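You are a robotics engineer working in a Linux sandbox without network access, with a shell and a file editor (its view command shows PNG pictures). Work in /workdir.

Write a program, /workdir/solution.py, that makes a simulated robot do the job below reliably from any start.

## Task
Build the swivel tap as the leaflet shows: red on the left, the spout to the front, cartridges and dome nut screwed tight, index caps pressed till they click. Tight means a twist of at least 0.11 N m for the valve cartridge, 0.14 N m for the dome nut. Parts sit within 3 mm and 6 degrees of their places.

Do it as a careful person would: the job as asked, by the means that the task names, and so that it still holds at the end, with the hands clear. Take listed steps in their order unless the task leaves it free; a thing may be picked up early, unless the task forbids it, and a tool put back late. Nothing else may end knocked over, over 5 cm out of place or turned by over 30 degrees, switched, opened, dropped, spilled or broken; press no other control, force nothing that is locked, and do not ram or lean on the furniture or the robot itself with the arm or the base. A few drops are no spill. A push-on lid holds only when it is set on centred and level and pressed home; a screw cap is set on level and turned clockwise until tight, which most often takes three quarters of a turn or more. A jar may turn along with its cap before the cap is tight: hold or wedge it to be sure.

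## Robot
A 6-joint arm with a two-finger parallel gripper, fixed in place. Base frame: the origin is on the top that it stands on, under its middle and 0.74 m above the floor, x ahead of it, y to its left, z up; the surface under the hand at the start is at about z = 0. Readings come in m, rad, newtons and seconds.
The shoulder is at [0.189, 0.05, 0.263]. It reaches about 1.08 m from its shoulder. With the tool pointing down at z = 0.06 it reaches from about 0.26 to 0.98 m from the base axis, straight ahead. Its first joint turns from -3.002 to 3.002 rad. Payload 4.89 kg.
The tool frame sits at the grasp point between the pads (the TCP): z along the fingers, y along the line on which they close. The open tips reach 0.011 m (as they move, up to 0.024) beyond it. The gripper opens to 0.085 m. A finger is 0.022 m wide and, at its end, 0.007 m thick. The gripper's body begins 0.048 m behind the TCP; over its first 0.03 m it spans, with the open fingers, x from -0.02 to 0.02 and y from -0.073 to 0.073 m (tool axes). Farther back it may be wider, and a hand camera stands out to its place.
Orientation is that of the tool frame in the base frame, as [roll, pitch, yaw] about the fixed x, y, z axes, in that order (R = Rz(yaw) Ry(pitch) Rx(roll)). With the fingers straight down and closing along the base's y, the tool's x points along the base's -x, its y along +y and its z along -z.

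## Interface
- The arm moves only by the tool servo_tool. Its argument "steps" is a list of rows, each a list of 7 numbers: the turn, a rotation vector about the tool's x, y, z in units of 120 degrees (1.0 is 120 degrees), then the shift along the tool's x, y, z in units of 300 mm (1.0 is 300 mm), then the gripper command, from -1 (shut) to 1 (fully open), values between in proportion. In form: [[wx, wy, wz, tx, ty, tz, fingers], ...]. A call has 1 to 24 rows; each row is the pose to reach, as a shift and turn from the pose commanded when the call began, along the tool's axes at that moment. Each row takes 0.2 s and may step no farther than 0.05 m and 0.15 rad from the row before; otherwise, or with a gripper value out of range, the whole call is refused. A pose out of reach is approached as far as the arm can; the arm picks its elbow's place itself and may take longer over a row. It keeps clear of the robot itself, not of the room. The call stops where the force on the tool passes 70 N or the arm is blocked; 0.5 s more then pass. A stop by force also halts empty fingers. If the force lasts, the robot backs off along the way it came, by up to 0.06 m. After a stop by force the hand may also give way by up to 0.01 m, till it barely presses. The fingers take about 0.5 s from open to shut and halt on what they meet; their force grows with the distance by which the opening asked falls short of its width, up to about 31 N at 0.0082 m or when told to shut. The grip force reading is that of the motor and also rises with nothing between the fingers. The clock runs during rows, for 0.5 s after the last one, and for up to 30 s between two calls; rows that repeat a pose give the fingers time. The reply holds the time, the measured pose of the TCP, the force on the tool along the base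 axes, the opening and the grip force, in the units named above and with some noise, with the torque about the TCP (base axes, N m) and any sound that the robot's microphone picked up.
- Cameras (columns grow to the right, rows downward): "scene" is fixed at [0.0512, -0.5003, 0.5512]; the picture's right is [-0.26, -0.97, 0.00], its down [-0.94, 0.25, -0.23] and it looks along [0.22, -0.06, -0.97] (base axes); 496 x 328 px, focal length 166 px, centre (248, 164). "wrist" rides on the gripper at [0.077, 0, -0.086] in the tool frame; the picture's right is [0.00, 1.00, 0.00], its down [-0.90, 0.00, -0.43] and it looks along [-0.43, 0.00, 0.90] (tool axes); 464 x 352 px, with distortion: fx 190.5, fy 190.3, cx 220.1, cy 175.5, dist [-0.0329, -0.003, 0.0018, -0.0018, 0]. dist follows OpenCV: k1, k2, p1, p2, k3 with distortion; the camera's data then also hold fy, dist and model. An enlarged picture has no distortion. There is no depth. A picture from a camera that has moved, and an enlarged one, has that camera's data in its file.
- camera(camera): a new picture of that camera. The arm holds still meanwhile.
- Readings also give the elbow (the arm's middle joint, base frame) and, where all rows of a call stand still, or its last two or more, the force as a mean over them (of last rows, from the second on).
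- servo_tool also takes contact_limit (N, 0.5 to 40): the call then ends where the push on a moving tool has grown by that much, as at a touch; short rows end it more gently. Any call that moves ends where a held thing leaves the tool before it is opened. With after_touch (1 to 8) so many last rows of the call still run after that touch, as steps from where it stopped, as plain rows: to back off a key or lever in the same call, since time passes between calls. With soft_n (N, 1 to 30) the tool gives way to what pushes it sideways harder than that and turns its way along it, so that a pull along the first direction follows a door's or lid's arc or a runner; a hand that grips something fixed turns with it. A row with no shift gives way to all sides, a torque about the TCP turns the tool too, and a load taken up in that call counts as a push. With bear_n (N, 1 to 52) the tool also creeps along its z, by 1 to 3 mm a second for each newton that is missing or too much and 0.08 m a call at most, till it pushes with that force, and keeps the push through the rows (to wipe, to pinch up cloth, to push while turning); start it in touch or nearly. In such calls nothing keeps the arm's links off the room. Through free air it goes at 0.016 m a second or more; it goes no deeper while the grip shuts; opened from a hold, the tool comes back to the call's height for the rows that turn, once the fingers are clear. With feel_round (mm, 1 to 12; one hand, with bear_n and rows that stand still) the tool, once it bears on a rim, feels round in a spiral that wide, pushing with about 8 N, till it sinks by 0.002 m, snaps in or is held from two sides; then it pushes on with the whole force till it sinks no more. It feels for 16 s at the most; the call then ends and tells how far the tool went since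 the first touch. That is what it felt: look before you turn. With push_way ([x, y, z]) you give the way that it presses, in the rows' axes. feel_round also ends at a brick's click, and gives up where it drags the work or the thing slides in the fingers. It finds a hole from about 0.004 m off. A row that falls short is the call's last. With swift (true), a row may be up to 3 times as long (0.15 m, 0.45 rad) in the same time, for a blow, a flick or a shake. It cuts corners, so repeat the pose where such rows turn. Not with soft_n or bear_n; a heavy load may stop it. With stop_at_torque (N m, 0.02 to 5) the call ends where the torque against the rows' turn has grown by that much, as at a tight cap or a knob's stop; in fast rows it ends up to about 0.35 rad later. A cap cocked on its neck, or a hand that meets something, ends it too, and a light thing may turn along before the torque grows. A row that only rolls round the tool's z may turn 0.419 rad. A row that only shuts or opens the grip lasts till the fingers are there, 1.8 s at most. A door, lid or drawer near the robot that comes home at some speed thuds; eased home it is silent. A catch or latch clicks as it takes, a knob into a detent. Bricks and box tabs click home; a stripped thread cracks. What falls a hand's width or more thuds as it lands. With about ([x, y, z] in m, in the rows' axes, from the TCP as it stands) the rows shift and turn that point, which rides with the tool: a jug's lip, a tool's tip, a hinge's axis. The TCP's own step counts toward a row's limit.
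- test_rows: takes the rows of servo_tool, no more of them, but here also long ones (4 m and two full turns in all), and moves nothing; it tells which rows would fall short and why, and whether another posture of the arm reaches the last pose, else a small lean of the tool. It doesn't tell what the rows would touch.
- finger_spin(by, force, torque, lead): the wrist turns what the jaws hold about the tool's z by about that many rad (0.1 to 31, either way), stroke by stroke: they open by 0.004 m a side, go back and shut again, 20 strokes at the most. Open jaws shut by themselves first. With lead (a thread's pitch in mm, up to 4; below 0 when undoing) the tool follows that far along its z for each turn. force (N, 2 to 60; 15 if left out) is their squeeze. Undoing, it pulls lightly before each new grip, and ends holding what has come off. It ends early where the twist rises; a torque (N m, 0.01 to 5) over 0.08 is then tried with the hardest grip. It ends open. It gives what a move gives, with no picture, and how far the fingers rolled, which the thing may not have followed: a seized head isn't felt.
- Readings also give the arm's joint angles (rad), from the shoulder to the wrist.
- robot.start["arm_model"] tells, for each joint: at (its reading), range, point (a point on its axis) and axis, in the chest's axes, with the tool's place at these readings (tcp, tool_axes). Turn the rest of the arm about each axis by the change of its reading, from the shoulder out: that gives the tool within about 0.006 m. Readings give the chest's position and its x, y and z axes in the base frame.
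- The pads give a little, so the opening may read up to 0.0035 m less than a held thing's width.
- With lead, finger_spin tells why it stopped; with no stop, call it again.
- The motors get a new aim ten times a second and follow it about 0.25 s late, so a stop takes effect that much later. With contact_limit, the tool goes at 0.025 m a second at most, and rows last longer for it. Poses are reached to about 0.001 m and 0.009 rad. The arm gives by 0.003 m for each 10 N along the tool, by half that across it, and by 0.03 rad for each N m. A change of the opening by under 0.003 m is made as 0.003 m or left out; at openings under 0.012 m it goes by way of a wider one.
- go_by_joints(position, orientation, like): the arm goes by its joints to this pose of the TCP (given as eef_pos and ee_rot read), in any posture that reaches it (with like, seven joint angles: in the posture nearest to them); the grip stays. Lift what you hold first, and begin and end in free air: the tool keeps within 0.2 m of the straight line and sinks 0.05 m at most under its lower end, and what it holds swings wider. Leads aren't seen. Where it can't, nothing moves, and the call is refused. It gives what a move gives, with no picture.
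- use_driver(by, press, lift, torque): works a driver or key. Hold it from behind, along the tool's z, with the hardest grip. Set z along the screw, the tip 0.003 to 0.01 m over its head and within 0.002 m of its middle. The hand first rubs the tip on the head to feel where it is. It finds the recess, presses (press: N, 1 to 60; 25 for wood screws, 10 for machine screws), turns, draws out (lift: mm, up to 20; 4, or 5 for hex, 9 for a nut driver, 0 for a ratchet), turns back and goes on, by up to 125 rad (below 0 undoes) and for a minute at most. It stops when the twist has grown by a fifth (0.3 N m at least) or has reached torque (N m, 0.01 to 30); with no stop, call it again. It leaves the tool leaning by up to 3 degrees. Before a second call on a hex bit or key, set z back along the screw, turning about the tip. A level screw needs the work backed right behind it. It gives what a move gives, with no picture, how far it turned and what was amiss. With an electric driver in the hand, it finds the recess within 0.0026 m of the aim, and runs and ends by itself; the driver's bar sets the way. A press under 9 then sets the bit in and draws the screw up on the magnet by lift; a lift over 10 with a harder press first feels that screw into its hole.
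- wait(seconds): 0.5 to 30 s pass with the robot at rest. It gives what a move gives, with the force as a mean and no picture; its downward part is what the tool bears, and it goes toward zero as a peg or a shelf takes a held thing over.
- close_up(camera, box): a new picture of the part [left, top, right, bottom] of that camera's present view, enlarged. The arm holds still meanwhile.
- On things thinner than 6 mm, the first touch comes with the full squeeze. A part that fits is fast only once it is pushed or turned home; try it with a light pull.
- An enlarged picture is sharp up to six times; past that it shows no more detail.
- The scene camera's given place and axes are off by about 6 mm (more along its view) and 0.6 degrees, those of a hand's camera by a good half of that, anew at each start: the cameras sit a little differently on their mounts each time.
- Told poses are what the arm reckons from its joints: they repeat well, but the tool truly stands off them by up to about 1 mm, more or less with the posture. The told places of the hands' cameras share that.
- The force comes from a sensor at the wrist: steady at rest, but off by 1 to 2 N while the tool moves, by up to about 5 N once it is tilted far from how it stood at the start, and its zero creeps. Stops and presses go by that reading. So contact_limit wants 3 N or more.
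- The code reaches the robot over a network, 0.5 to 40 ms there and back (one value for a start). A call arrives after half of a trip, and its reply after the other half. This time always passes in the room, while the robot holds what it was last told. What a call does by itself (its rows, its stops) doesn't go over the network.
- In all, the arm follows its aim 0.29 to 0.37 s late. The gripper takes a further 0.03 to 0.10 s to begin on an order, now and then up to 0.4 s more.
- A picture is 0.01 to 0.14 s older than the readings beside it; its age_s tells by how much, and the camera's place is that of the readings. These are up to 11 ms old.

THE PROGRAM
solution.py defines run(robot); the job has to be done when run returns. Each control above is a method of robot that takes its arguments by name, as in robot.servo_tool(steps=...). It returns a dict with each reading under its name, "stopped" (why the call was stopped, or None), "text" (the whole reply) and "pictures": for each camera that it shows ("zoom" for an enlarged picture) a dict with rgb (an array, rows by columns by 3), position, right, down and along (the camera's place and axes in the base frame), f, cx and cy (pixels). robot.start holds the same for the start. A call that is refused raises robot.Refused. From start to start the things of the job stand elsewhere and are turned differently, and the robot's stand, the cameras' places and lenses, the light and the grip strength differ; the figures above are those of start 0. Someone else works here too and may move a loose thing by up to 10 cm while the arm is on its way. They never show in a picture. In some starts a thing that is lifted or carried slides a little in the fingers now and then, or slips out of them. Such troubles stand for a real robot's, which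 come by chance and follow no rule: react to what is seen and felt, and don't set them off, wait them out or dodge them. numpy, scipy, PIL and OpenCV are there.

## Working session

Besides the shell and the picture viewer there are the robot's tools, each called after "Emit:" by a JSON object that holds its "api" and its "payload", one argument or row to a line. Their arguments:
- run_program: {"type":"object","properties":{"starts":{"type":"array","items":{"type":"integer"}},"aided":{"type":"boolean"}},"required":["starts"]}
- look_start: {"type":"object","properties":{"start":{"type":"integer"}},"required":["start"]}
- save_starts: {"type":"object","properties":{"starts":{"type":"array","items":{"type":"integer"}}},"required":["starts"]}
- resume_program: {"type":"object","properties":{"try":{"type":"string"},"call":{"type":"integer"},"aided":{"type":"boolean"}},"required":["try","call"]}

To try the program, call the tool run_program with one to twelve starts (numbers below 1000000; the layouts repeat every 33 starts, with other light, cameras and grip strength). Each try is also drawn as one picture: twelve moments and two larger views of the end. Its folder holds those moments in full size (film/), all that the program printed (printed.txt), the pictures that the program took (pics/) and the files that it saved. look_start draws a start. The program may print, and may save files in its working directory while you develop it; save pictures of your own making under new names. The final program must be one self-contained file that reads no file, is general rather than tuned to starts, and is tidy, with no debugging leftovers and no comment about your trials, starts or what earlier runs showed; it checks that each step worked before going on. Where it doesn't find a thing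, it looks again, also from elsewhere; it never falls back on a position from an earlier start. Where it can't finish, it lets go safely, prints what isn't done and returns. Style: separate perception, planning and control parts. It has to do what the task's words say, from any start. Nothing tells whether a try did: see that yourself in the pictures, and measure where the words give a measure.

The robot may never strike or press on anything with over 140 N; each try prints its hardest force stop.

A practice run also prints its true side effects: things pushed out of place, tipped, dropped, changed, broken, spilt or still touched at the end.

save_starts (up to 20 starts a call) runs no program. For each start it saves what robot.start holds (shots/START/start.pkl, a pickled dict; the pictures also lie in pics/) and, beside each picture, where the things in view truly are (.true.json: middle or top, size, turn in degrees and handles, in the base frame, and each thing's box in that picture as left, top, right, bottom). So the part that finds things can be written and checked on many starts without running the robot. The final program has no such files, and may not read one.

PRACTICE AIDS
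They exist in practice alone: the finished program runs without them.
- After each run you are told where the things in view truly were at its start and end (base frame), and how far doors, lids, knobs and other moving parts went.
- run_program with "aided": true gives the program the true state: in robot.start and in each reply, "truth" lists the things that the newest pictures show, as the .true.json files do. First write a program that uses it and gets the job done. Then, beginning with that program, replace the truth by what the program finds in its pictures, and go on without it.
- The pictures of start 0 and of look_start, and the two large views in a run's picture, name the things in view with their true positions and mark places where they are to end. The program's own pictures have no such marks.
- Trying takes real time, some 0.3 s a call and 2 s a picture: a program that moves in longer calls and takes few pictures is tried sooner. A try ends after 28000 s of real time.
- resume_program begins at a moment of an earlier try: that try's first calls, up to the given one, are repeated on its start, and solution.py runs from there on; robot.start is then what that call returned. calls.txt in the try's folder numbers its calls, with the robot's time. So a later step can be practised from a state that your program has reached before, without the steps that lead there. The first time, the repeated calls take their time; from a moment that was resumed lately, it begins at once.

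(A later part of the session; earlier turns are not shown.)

View /workdir/runs/019_start3/film.png

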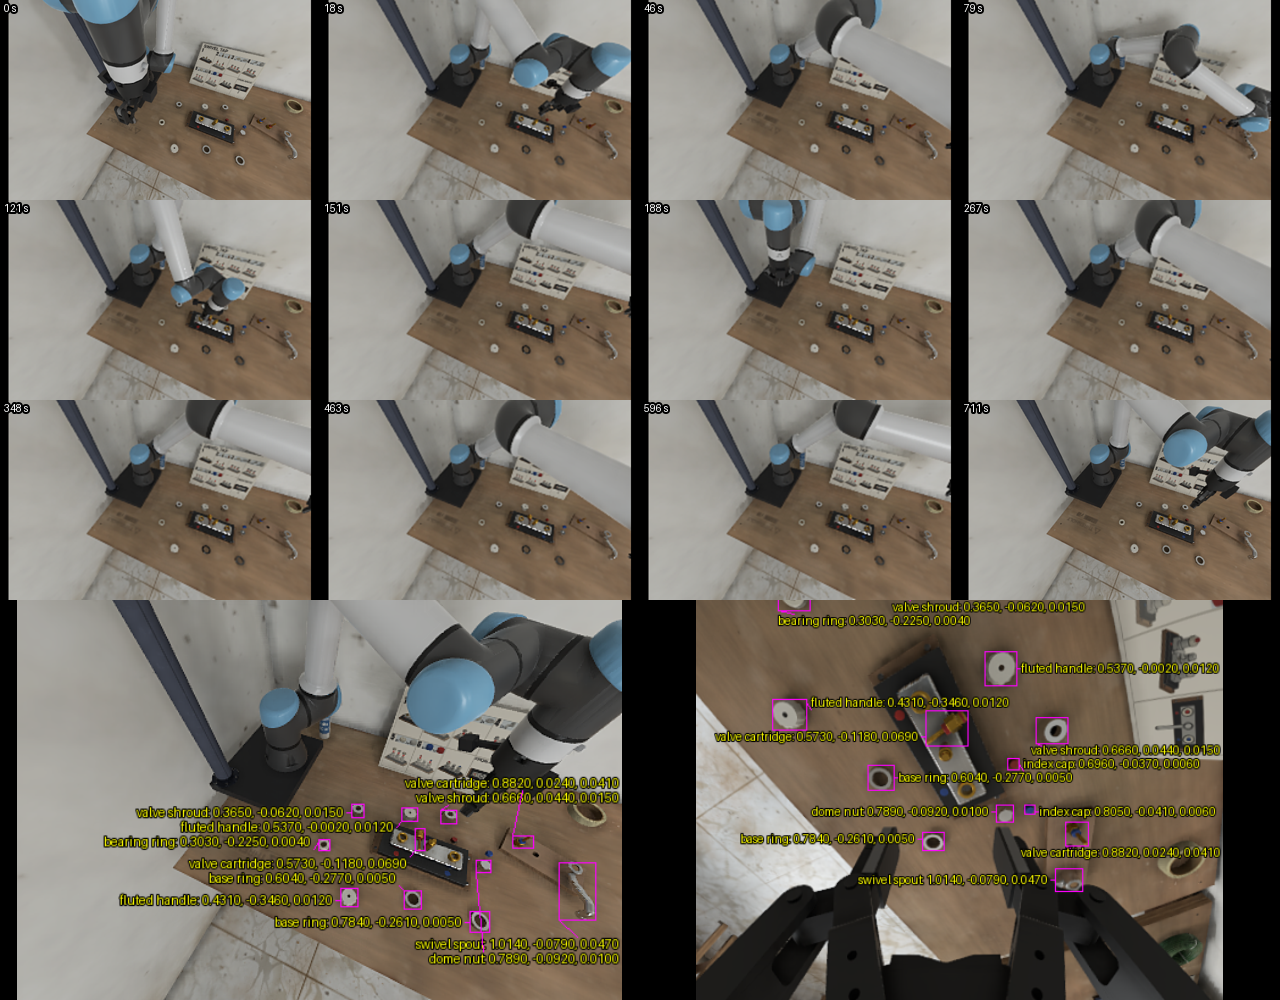

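```bash
cd /workdir/runs/019_start3; sed -n '1,/recover/p' log.txt | grep -v "refused\|^        <" | cut -c1-175 | sed 's/  */ /g' | head -120
```

```text
 find_tap
 #3 3s servo_ 12 [588.3, -139.9, 380.1] F [-0.5, 0.0, -0.1] w 85.3 0.0 
 #5 6s servo_ 8 [620.0, -84.5, 314.3] F [0.1, -0.4, 0.3] w 85.3 0.1 
 go #5 -> <opt 0.03 [620.1, -84.4, 314.0] > 0.0s
 calibrate
 #8 9s servo_ 11 [599.8, -152.3, 260.0] F [0.1, 0.4, 0.0] w 85.3 0.1 
 #11 11s servo_ 7 [550.0, -151.8, 179.8] F [0.2, 0.1, 0.3] w 85.3 0.1 
 #14 14s servo_ 13 [650.2, -151.9, 180.0] F [-0.6, -0.1, -0.3] w 85.3 0.0 
 #17 18s servo_ 14 [599.3, -152.5, 259.8] F [0.0, 0.2, -0.6] w 85.3 0.0 
 #20 20s servo_ 9 [549.9, -151.6, 179.8] F [-0.1, 0.3, 0.2] w 85.3 0.1 
 #23 24s servo_ 15 [650.1, -151.4, 179.5] F [-0.3, 0.0, -0.1] w 85.3 0.1 
 mount [-0.4, 0.0, 2.3] body [599.9, -131.5, 0.0] -0.007642042960611633
 survey
 #26 28s servo_ 10 [537.1, -258.2, 324.1] F [0.0, 0.1, -0.8] w 85.3 0.0 
 go #26 -> <opt 0.07 [537.8, -258.1, 324.0] > 0.0s
 #30 31s servo_ 12 [245.1, -273.9, 323.8] F [0.2, 0.0, -0.1] w 85.3 0.1 
 go #30 -> <opt 0.15 [244.2, -273.6, 324.0] > 0.0s
 #34 36s servo_ 19 [332.0, -77.7, 323.9] F [-0.2, 0.3, -0.5] w 85.3 0.0 
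 go #34 -> <opt 0.11 [332.0, -77.1, 324.0] > 0.0s
 #38 39s servo_ 12 [645.0, -66.8, 323.6] F [-0.7, 0.9, -0.4] w 85.3 0.1 
 go #38 -> <opt 0.13 [645.3, -66.9, 324.0] > 0.0s
 #42 43s servo_ 17 [867.6, -76.6, 323.1] F [-0.7, 0.6, -0.3] w 85.3 0.0 
 go #42 -> <opt 0.13 [867.8, -77.2, 324.0] > 0.0s
 #46 46s servo_ 10 [844.6, -273.8, 323.7] F [-0.3, 0.6, -0.5] w 85.3 0.0 
 go #46 -> <opt 0.09 [844.2, -273.7, 324.0] > 0.0s
 build red cartridge red
 make_room <red cartridge [523.9, -131.5, 62.0] lean 0.0 yaw -90.0 s 1.00>
 fetch red cartridge
 pick <red cartridge [934.9, 7.2, 6.0] lean 0.0 yaw 0.0 s 0.43>
 #50 66s servo_ 19 [935.5, 7.7, 118.5] F [-0.1, 0.0, -0.2] w 85.3 0.1 
 go #50 -> <opt 0.06 [934.9, 7.2, 118.9] <grip fit 36.0 tilt 0>> 0.0s
 #51 68s servo_ 1 [935.5, 7.6, 118.5] F [-0.6, -0.3, -0.1] w 36.5 0.2 
 look_closely #52 <red cartridge [934.9, 7.2, 6.0] lean 0.0 yaw 0.0 s 0.43> -> <red cartridge [934.3, 7.7, 6.0] lean 0.0 yaw 0.0 s 0.88> 0.1s
 truth valve cartridge [0.935, 0.008, 0.041] -18.0 0
 #53 69s servo_ 2 [934.8, 7.2, 118.6] F [-0.2, 0.0, -0.1] w 36.5 0.2 
 #54 70s servo_ 2 [934.3, 8.1, 118.3] F [0.0, -0.3, -0.4] w 36.5 0.0 
 #55 71s servo_ 2 [934.3, 8.2, 119.5] F [0.3, -0.2, -0.4] w 36.5 0.1 
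 #56 72s servo_ 2 [934.9, 7.2, 118.5] F [0.4, -0.1, -0.4] w 36.5 0.1 
 #57 73s servo_ 2 [933.3, 7.9, 118.5] F [0.1, -0.2, -0.4] w 36.5 0.0 
 #58 76s servo_ 8 {'contact_limit': 6} [933.5, 7.6, 54.7] F [-0.4, 0.2, 0.0] w 36.5 0.2 
 #59 78s servo_ 2 [934.5, 8.1, 55.1] F [-0.2, -0.3, -0.2] w 36.5 0.1 
 #60 79s servo_ 2 [934.2, 7.0, 55.1] F [-0.2, 0.1, -0.1] w 36.5 0.1 
 #61 80s servo_ 2 [934.2, 7.0, 55.0] F [-0.4, 0.2, -0.2] w 36.5 0.0 
 #62 81s servo_ 2 [934.9, 8.5, 54.9] F [-0.1, -0.1, -0.4] w 36.5 0.1 
 #63 82s servo_ 4 {'contact_limit': 6} [934.6, 8.3, 44.7] F [-0.1, 0.2, 0.1] w 36.5 0.0 
 #64 83s servo_ 1 [934.6, 8.3, 44.9] F [0.4, 0.0, 0.7] w 22.0 31.1 
 #65 86s servo_ 5 {'contact_limit': 15} [934.6, 8.4, 84.8] F [-0.1, 0.1, -1.7] w 22.0 30.5 
 #66 87s servo_ 5 [934.5, 8.6, 118.9] F [0.0, 0.0, -1.7] w 22.0 30.9 
 set_on <red cartridge [523.9, -131.5, 62.0] lean 0.0 yaw -90.0 s 1.00>
 #68 91s servo_ 14 [523.2, -131.1, 190.7] F [0.6, 0.4, -1.3] w 22.0 30.6 
 go #68 -> <opt 0.04 [523.9, -131.5, 190.9] > 0.0s
 line_up <red cartridge [523.9, -131.5, 62.0] lean 0.0 yaw -90.0 s 1.00>
 look_closely #69 <red cartridge [523.4, -131.3, 151.8] lean 0.4 yaw 30.1 s 1.00> -> <red cartridge [528.1, -127.1, 150.1] lean 3.1 yaw 30.2 s 0.61> 0.3s
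 truth valve cartridge [0.524, -0.132, 0.187] -1.0 0
 #70 93s servo_ 5 [521.9, -135.4, 191.5] F [0.2, 0.6, -1.4] w 22.0 30.2 
 look_closely #71 <red cartridge [524.4, -131.1, 150.7] lean 0.2 yaw 30.0 s 1.00> -> <red cartridge [526.6, -139.6, 147.6] lean 3.3 yaw 30.1 s 0.64> 0.3s
 truth valve cartridge [0.523, -0.136, 0.188] -1.0 3
 #72 95s servo_ 5 [520.3, -128.9, 191.8] F [-0.2, 0.2, -1.0] w 22.0 30.8 
 look_closely #73 <red cartridge [523.6, -131.2, 147.6] lean 0.2 yaw 30.1 s 1.00> -> <red cartridge [523.7, -131.2, 147.6] lean 0.2 yaw 30.1 s 0.67> 0.2s
 truth valve cartridge [0.521, -0.129, 0.188] -1.0 6
 #74 99s servo_ 12 {'contact_limit': 6} [520.3, -129.1, 122.3] F [0.1, 0.3, -0.8] w 22.0 30.5 
 #75 100s servo_ 5 {'contact_limit': 6} [520.3, -129.1, 112.7] F [0.0, 0.2, 0.3] w 22.0 30.5 stopped in row 5: the force on the tool changed by as much as was asked; the 
 fasten <red cartridge [523.9, -131.5, 62.0] lean 0.0 yaw -90.0 s 1.00>
 #76 120s finger 0 {'by': 14.0, 'force': 20, 'torque': 0.2, 'lead': 2.0} [520.2, -129.1, 109.2] F [0.1, 0.6, -0.3] w 0.0 24.8 fingers rolled: 2.618 the grip shut on nothi
 #77 123s finger 0 {'by': 14.0, 'force': 20, 'torque': 0.2, 'lead': 2.0} [520.2, -129.2, 109.2] F [0.1, 0.2, -0.5] w 0.0 24.7 fingers rolled: 0.0 the jaws are shut, and h
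 #78 125s finger 0 {'by': 14.0, 'force': 20, 'torque': 0.2, 'lead': 2.0} [520.2, -129.1, 109.2] F [0.1, 0.5, -0.1] w 0.0 24.6 fingers rolled: 0.0 the jaws are shut, and h
 #79 127s finger 0 {'by': 14.0, 'force': 20, 'torque': 0.2, 'lead': 2.0} [520.2, -129.2, 109.2] F [0.2, 0.3, -0.4] w 0.0 25.0 fingers rolled: 0.0 the jaws are shut, and h
 #80 129s finger 0 {'by': 14.0, 'force': 20, 'torque': 0.2, 'lead': 2.0} [520.2, -129.2, 109.2] F [0.2, 0.7, -0.2] w 0.0 25.4 fingers rolled: 0.0 the jaws are shut, and h
 #81 131s finger 0 {'by': 14.0, 'force': 20, 'torque': 0.2, 'lead': 2.0} [520.2, -129.2, 109.2] F [0.1, 0.2, -0.3] w 0.0 24.9 fingers rolled: 0.0 the jaws are shut, and h
 !! fasten it does not get tight
 recover
```

```bash
cd /workdir; ls; wc -l dev/src/* dev/trace.py; cat dev/build.sh; ls runs | tail -15
```

```text
__pycache__
dev
pics
runs
shots
solution.py
start0
tmp
   90 dev/src/00_head.py
  140 dev/src/10_kit.py
  163 dev/src/20_view.py
  214 dev/src/22_rims.py
  257 dev/src/24_parts.py
  161 dev/src/30_plan.py
  186 dev/src/32_choose.py
  169 dev/src/40_control.py
  337 dev/src/50_job.py
   62 dev/trace.py
 1779 total
#!/bin/bash
# usage: build.sh [tail.py]
cd /workdir/dev
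cat src/[0-9]*.py > sol.py
if [ -n "$1" ]; then cat sol.py $1 > ../solution.py; else cp sol.py ../solution.py; fi
python3 -m py_compile ../solution.py && wc -l ../solution.py
017_start10
017_start13
017_start15
017_start18
018_start5
019_start0
019_start1
019_start10
019_start11
019_start2
019_start3
019_start4
019_start6
019_start7
019_start9
```

```bash
cd /workdir; cat dev/src/00_head.py dev/src/10_kit.py dev/src/20_view.py
```

```text
"""Build the swivel tap from its loose parts, in the order of the leaflet.

The file has five sections: the kit's measures, perception, planning, control and the job.
Lengths are in m and angles in rad, in the robot's base frame unless something else is said.
"""
from dataclasses import dataclass
from functools import lru_cache
from itertools import islice, product
from typing import NamedTuple

import cv2
import numpy as np
from scipy import ndimage
from scipy.optimize import least_squares
from scipy.spatial.transform import Rotation

MM = 1e-3
UP = np.array([0.0, 0.0, 1.0])


class Pose(NamedTuple):
    """A frame: its origin, and its axes as the columns of a matrix."""
    p: np.ndarray
    R: np.ndarray

    def to_base(self, points):
        return np.asarray(points, float) @ self.R.T + self.p

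    def to_local(self, points):
        return (np.asarray(points, float) - self.p) @ self.R

    def carry(self, local):
        """The pose in the base frame of a pose given in this frame."""
        return Pose(self.to_base(local.p), self.R @ local.R)

    def inverse(self):
        return Pose(-self.p @ self.R, self.R.T)

    def shifted(self, shift):
        return Pose(self.p + shift, self.R)

    def at_height(self, z):
        return Pose(point(self.p, z), self.R)


def point(xy, z):
    return np.array([xy[0], xy[1], z], float)


def heading(angle):
    """Level unit vectors at these angles."""
    angle = np.asarray(angle, float)
    return np.stack([np.cos(angle), np.sin(angle), np.zeros_like(angle)], -1)


def bearing(vector):
    return np.arctan2(vector[1], vector[0])


def turn(rotation_vector):
    return Rotation.from_rotvec(rotation_vector).as_matrix()


def turn_between(R0, R1):
    """The rotation vector from R0 to R1, in the axes of R0."""
    return Rotation.from_matrix(R0.T @ R1).as_rotvec()


def wrap(angle, period=2 * np.pi):
    return (angle + period / 2) % period - period / 2


def unit(vectors):
    return vectors / np.linalg.norm(vectors, axis=-1, keepdims=True)


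def lean(frame):
    """The angle between a frame's z axis and the vertical."""
    return np.arccos(np.clip(frame.R[2, 2], -1, 1))


def gap(a, b):
    """Level distance between two points."""
    return np.hypot(a[0] - b[0], a[1] - b[1])


def circle(count):
    return heading(np.arange(count) * 2 * np.pi / count)


# ======================================================================================
# The kit and the hand
# ======================================================================================

@dataclass(frozen=True, eq=False)
class Kind:
    """A sort of part. Each is round about its z axis; its heights count from its foot."""
    name: str
    steps: tuple         # (radius, height) of the cylinders that enclose it
    rims: tuple          # (radius, height) of each sharp circle that shows from above
    bands: tuple         # (look, inner radius, outer radius, height) of what shows from above
    width: float         # across the place where it is gripped
    tips: float          # height of the fingertips in the grip
    entry: float         # height of the foot over the table where it first meets the tap
    set_on: float        # the same when it is set on, before it is screwed, pressed or let go
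    seat: float          # the same when it is home
    rests: tuple         # heights of the foot over the table at which it may stand waiting

    @property
    def radius(self):
        return self.steps[0][0]

    @property
    def height(self):
        return self.steps[-1][1]


def _kind(name, steps, rims, bands, rests=(0,), **measures):
    """A Kind from measures in mm."""
    def metres(values):
        return tuple(value * MM for value in values)

    return Kind(name, tuple(map(metres, steps)), tuple(map(metres, rims)),
                tuple((look, *metres(sizes)) for look, *sizes in bands), rests=metres(rests),
                **{key: value * MM for key, value in measures.items()})


COLOURS = ('red', 'blue')
CARTRIDGE = {colour: _kind(f'{colour} cartridge', [(13.5, 29), (9, 37), (4, 70)], [(9, 37), (4, 69.5)],
                           [(colour, 4.5, 8, 37), ('golden', 0, 2.5, 70), ('plain', 15, 19, 37)],
                           width=22, tips=15, entry=74, set_on=68, seat=62, rests=(6, 0))
             for colour in COLOURS}
BASE_RING = _kind('base ring', [(24, 10)], [(22.45, 10), (15.6, 10)],
                  [('grey', 16.5, 21.5, 10), ('not grey', 0, 12, 10)],
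                  width=47, tips=1.5, entry=132, set_on=61, seat=58)
BEARING_RING = _kind('bearing ring', [(19, 9)], [(19, 9), (10.45, 9)],
                     [('pale', 12, 17.5, 9), ('not grey', 0, 7, 9)],
                  width=38, tips=1.5, entry=116, set_on=58, seat=58)
SHROUD = _kind('shroud', [(21, 30)], [(19, 30), (9.65, 30)],
               [('grey', 11, 18, 30), ('not grey', 0, 7, 30)],
                  width=42, tips=12, entry=132, set_on=68, seat=68)
SPOUT = _kind('spout', [(18, 37)], [(17, 37), (10.35, 37), (18, 36)],
              [('grey', 11.5, 16.5, 37), ('not grey', 0, 7, 37)],
              width=36, tips=29, entry=116, set_on=67, seat=67, rests=(18, 0))
HANDLE = _kind('handle', [(23, 24)], [(20, 24), (4.45, 24)],
               [('pale', 6, 19, 24), ('not pale', 26, 30, 24), ('not pale', 0, 2.5, 24)],
               width=45, tips=4, entry=132, set_on=99, seat=99)
NUT = _kind('dome nut', [(17, 20.5)], [(14, 20.5)],
            [('grey', 0, 12, 20.5), ('not grey', 17, 21, 20.5)],
                  width=33, tips=4, entry=116, set_on=115, seat=104.5)
CAP = {colour: _kind(f'{colour} cap', [(9.5, 13)], [(8, 13), (9.4, 10), (9.3, 0)],
                     [(colour, 0, 7, 13), ('plain', 13, 17, 13)],
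                  width=19, tips=2, entry=132, set_on=125, seat=123)
       for colour in COLOURS}

# The middle line of the spout's tube, in the spout's frame, where it points along x.
TUBE = np.array([(x, 0, z) for x, z in [(24, 18), (36, 18.5), (48, 24), (60, 29.5), (72, 35), (84, 41), (96, 46.5),
                                        (108, 52), (121, 51), (130, 41), (132, 27)]]) * MM
TUBE_RADIUS = 8 * MM
NOSE_DIP, TUBE_SAG = np.radians(8.5), np.radians(4)    # on the table: standing, and lying on its side

# The stand, in its own frame: x from the blue cartridge to the red one.
STAND_HALF, STAND_TOP = (110 * MM, 50 * MM), 18 * MM
STAND_PLACES = {'blue': -75 * MM, 'red': -20 * MM, 'peg': 60 * MM}
PEG_RADIUS, PEG_TOP = 9 * MM, 53 * MM

# The body, in its own frame: x to the right as seen from the front, y to the back.
STATION = {'red': -76 * MM, 'middle': 0.0, 'blue': 76 * MM}
DOT_FRONT, DOT_RADIUS = 43.2 * MM, 8 * MM
BOARD_TOP, DECK_TOP, BAR_TOP, SOCKET_TOP, STUD_TOP = 20 * MM, 36 * MM, 58 * MM, 74 * MM, 116 * MM
BOARD_HALF, DECK_HALF, BAR_HALF = (143 * MM, 61 * MM), (131 * MM, 58 * MM), (101 * MM, 26 * MM)
SOCKET_RIMS = (14.3 * MM, 10.5 * MM)
STUD_RIM = 5 * MM
FITTINGS = {'red': (15 * MM, SOCKET_TOP), 'middle': (10 * MM, STUD_TOP), 'blue': (15 * MM, SOCKET_TOP)}

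# The leaflet's steps: what goes on which station.
STEPS = [(CARTRIDGE['red'], 'red'), (CARTRIDGE['blue'], 'blue'),
         (BASE_RING, 'red'), (BASE_RING, 'blue'), (BEARING_RING, 'middle'),
         (SHROUD, 'red'), (SHROUD, 'blue'), (SPOUT, 'middle'),
         (HANDLE, 'red'), (HANDLE, 'blue'), (NUT, 'middle'),
         (CAP['red'], 'red'), (CAP['blue'], 'blue')]

# Pitch in mm and twist in N m of what is screwed; the twist leaves a margin over what is asked.
THREADS = {CARTRIDGE['red']: (2.0, 0.2), CARTRIDGE['blue']: (2.0, 0.2), NUT: (1.75, 0.22)}

# The hand, in the tool frame.
FULL_OPENING = 85 * MM
CAMERA_MOUNT = Pose(np.array([0.0768, 0.0, -0.0862]),
                    Rotation.from_euler('xyz', [-0.4446, 0.0, np.pi / 2]).as_matrix())


def tip_reach(opening):
    """How far the fingertips stand out beyond the TCP; they swing forward as they close."""
    return np.interp(opening / MM, [8, 19, 28, 38, 48, 58, 70, 85],
                     [24.3, 24.1, 23.6, 22.9, 21.3, 19.5, 16.0, 10.8]) * MM


@dataclass(eq=False)
class Part:
    """A part where it was seen or put: the frame of its foot, with z along its axis."""
    kind: Kind
    frame: Pose
    score: float = 1.0

    @property
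    def top(self):
        """The middle of its first rim."""
        return self.frame.to_base(self.kind.rims[0][1] * UP)

    def surface(self):
        """Points spread over its outside."""
        points = [circle(16) * radius + z * UP for radius, height in self.kind.steps
                  for z in np.linspace(0, height, 4)]
        if self.kind is SPOUT:
            points += [TUBE + TUBE_RADIUS * way for way in (*np.eye(3), *-np.eye(3))]
        return self.frame.to_base(np.concatenate(points))

    def posts(self):
        """Upright cylinders from the table up that enclose it, as (place, radius, top)."""
        if lean(self.frame) < 0.2:
            posts = [(self.frame.p, radius, self.frame.p[2] + height) for radius, height in self.kind.steps]
        else:
            balls = [(self.frame.to_base(z * UP), radius) for radius, height in self.kind.steps
                     for z in np.linspace(0.2, 0.8, 3) * height]
            posts = [(place, radius, place[2] + radius) for place, radius in balls]
        if self.kind is SPOUT:
            posts += [(place, TUBE_RADIUS + MM, place[2] + TUBE_RADIUS) for place in self.frame.to_base(TUBE)]
        return posts


# ======================================================================================
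# Perception
# ======================================================================================

def ramp(value, low, high):
    """0 at low, 1 at high, level beyond both."""
    return np.clip((value - low) / (high - low), 0.0, 1.0)


def tints(rgb):
    """How red (against green) and how yellow (against blue) colours are, whatever the light."""
    total = rgb.sum(-1) + 20.0
    return (rgb[..., 0] - rgb[..., 1]) / total, (rgb[..., 1] - rgb[..., 2]) / total


def likeness(rgb, colour):
    """From 0 to 1, how much colours look like red or blue plastic, or like brass."""
    red, yellow = tints(rgb)
    if colour == 'red':
        return ramp(red - 1.5 * np.maximum(yellow, 0), 0.06, 0.2)
    if colour == 'blue':
        return ramp(-yellow - red, 0.04, 0.18)
    return ramp(yellow, 0.14, 0.22)


class View:
    """A picture and the camera that took it."""

    def __init__(self, picture, mount=CAMERA_MOUNT, hand=None):
        self.rgb = np.asarray(picture['rgb'], np.float32)
        self.focal = np.array([picture['f'], picture.get('fy', picture['f'])])
        self.centre = np.array([picture['cx'], picture['cy']])
        self.distortion = picture.get('dist')
        axes = np.stack([picture['right'], picture['down'], picture['along']], 1)
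        axes = Rotation.from_matrix(axes).as_matrix() @ CAMERA_MOUNT.R.T
        self.tool = Pose(np.array(picture['position']) - axes @ CAMERA_MOUNT.p, axes)
        self.set_mount(mount)
        self.clear = np.ones(self.rgb.shape[:2], np.float32)
        if hand is not None:
            self._blank(hand)

    def set_mount(self, mount):
        self.camera = Pose(self.tool.to_base(mount.p), self.tool.R @ mount.R)

    def _blank(self, blocks):
        """Marks what the hand's own blocks (corners in the tool frame) hide."""
        for corners in blocks:
            pixels = self.project(self.tool.to_base(corners), bend=False)
            if np.isfinite(pixels).all():
                cv2.fillConvexPoly(self.clear, cv2.convexHull(pixels.astype(np.int32)), 0.0)
        margin = 2 * int(0.015 * self.focal[0]) + 1
        self.clear = cv2.erode(self.clear, np.ones((margin, margin), np.uint8))

    def project(self, points, bend=True):
        """Pixels of points; not a number for those behind the camera."""
        local = self.camera.to_local(points)
        depth = np.where(local[..., 2] > 0.01, local[..., 2], np.nan)
        x, y = local[..., 0] / depth, local[..., 1] / depth
        if bend and self.distortion is not None:
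            k1, k2, p1, p2, k3 = self.distortion
            r2 = np.minimum(x * x + y * y, 4.0)
            scale = 1 + r2 * (k1 + r2 * (k2 + r2 * k3))
            x, y = (x * scale + 2 * p1 * x * y + p2 * (r2 + 2 * x * x),
                    y * scale + p1 * (r2 + 2 * y * y) + 2 * p2 * x * y)
        return np.stack([x, y], -1) * self.focal + self.centre

    def sample(self, points, image=None):
        """Values of the picture (or of an image like it) at points; not a number where unseen."""
        image = self.rgb if image is None else image
        pixels = np.clip(np.nan_to_num(self.project(points), nan=-9.0) - 0.5, -9, 9999).astype(np.float32)
        count = pixels.size // 2
        sheet = np.resize(pixels, (count // 256 + 1, 256, 2))
        values = cv2.remap(image, sheet, None, cv2.INTER_LINEAR).astype(np.float32)
        values[cv2.remap(self.clear, sheet, None, cv2.INTER_LINEAR) < 0.999] = np.nan
        return values.reshape(-1, *image.shape[2:])[:count].reshape(pixels.shape[:-1] + image.shape[2:])


class Grid:
    """Square cells over a patch of a frame's xy plane."""

    def __init__(self, frame, half, cell):
        self.frame, self.cell = frame, cell
        self.middle = np.round(np.array([half[1], half[0]]) / cell).astype(int)
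        rows, columns = np.indices(2 * self.middle + 1)
        self.floor = self.place(rows, columns)

    def place(self, row, column):
        x, y = (column - self.middle[1]) * self.cell, (row - self.middle[0]) * self.cell
        return self.frame.to_base(np.stack([x, y, np.zeros_like(x)], -1))

    def index(self, points):
        local = self.frame.to_local(points)
        return local[..., 1] / self.cell + self.middle[0], local[..., 0] / self.cell + self.middle[1]

    def level(self, z):
        return self.floor + z * self.frame.R[:, 2]


def level_frame(xy, angle=0.0):
    return Pose(point(xy, 0.0), turn(angle * UP))


def mean_seen(values, otherwise=0.0):
    """The mean over the last axis, with what is unseen counted as `otherwise`."""
    return np.where(np.isnan(values), otherwise, values).mean(-1)


# ---- the body ------------------------------------------------------------------------

def find_body(view):
    """The frame of the body in a view, and how well it matches, from 0 to 1.

    The body is a dark deck under a bright bar with three brass fittings. The front is told by
    the coloured dots, as far as they show.
    """
    light = view.rgb.mean(-1)
    brass = likeness(view.rgb, 'brass')
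    red, yellow = tints(view.rgb)
    grey = ramp(red + yellow, 0.13, 0.07)
    dark = ramp(light / np.median(light), 0.75, 0.5)
    outline = [(x, y) for x in np.linspace(-0.115, 0.115, 7) for y in (-0.047, 0.047)]
    outline += [(x, y) for x in (-0.12, 0.12) for y in (-0.02, 0.02)]
    around = [(x, y) for x in (-0.1, 0.0, 0.1) for y in (-0.12, 0.12)] + [(-0.2, 0), (0.2, 0)]
    cues = [
        (dark, [(x, y, DECK_TOP) for x, y in outline]),
        (grey * (1 - dark), [(x, y, BAR_TOP) for x in (-0.04, 0.04) for y in (-0.012, 0.012)]),
        (brass, [(STATION['red'], 0, SOCKET_TOP) + 0.012 * way for way in circle(6)]),
        (brass, [(STATION['blue'], 0, SOCKET_TOP) + 0.012 * way for way in circle(6)]),
        (brass, [(0, 0, z) for z in np.linspace(0.07, 0.11, 4)]),
        (1 - dark, [(x, y, 0.0) for x, y in around]),
    ]
    grid = Grid(level_frame((0, 0)), (1.1, 1.1), 4 * MM)
    post = np.nan_to_num(view.sample(grid.level(0.09), brass))
    seeds = grid.floor[post > 0.25]
    if len(seeds) == 0:
        return None, 0.0
    seeds = seeds[::len(seeds) // 1500 + 1]
    best = (0.0, None)
    for angle in np.arange(0, np.pi, np.radians(3)):
        R = turn(angle * UP)
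        fits = [mean_seen(view.sample(seeds[:, None] + np.array(points) @ R.T, image), 0.2)
                for image, points in cues]
        match = np.exp(np.mean(np.log(np.array(fits) + 0.1), 0)) - 0.1
        if match.max() > best[0]:
            best = (match.max(), level_frame(seeds[match.argmax()], angle))
    match, body = best
    if body is None:
        return None, 0.0
    turned = level_frame(body.p, bearing(-body.R[:, 0]))
    return max(body, turned, key=lambda frame: dots_shown(view, frame)), match


def dot_place(body, colour):
    return body.to_base([STATION[colour], -DOT_FRONT, DECK_TOP])


def dots_shown(view, body):
    """How plainly the red and the blue dot show where this body frame has them, from 0 to 1."""
    patch = np.concatenate([circle(8) * r for r in (2 * MM, 5 * MM)])
    return np.mean([mean_seen(likeness(view.sample(dot_place(body, colour) + patch), colour))
                    for colour in COLOURS])
```

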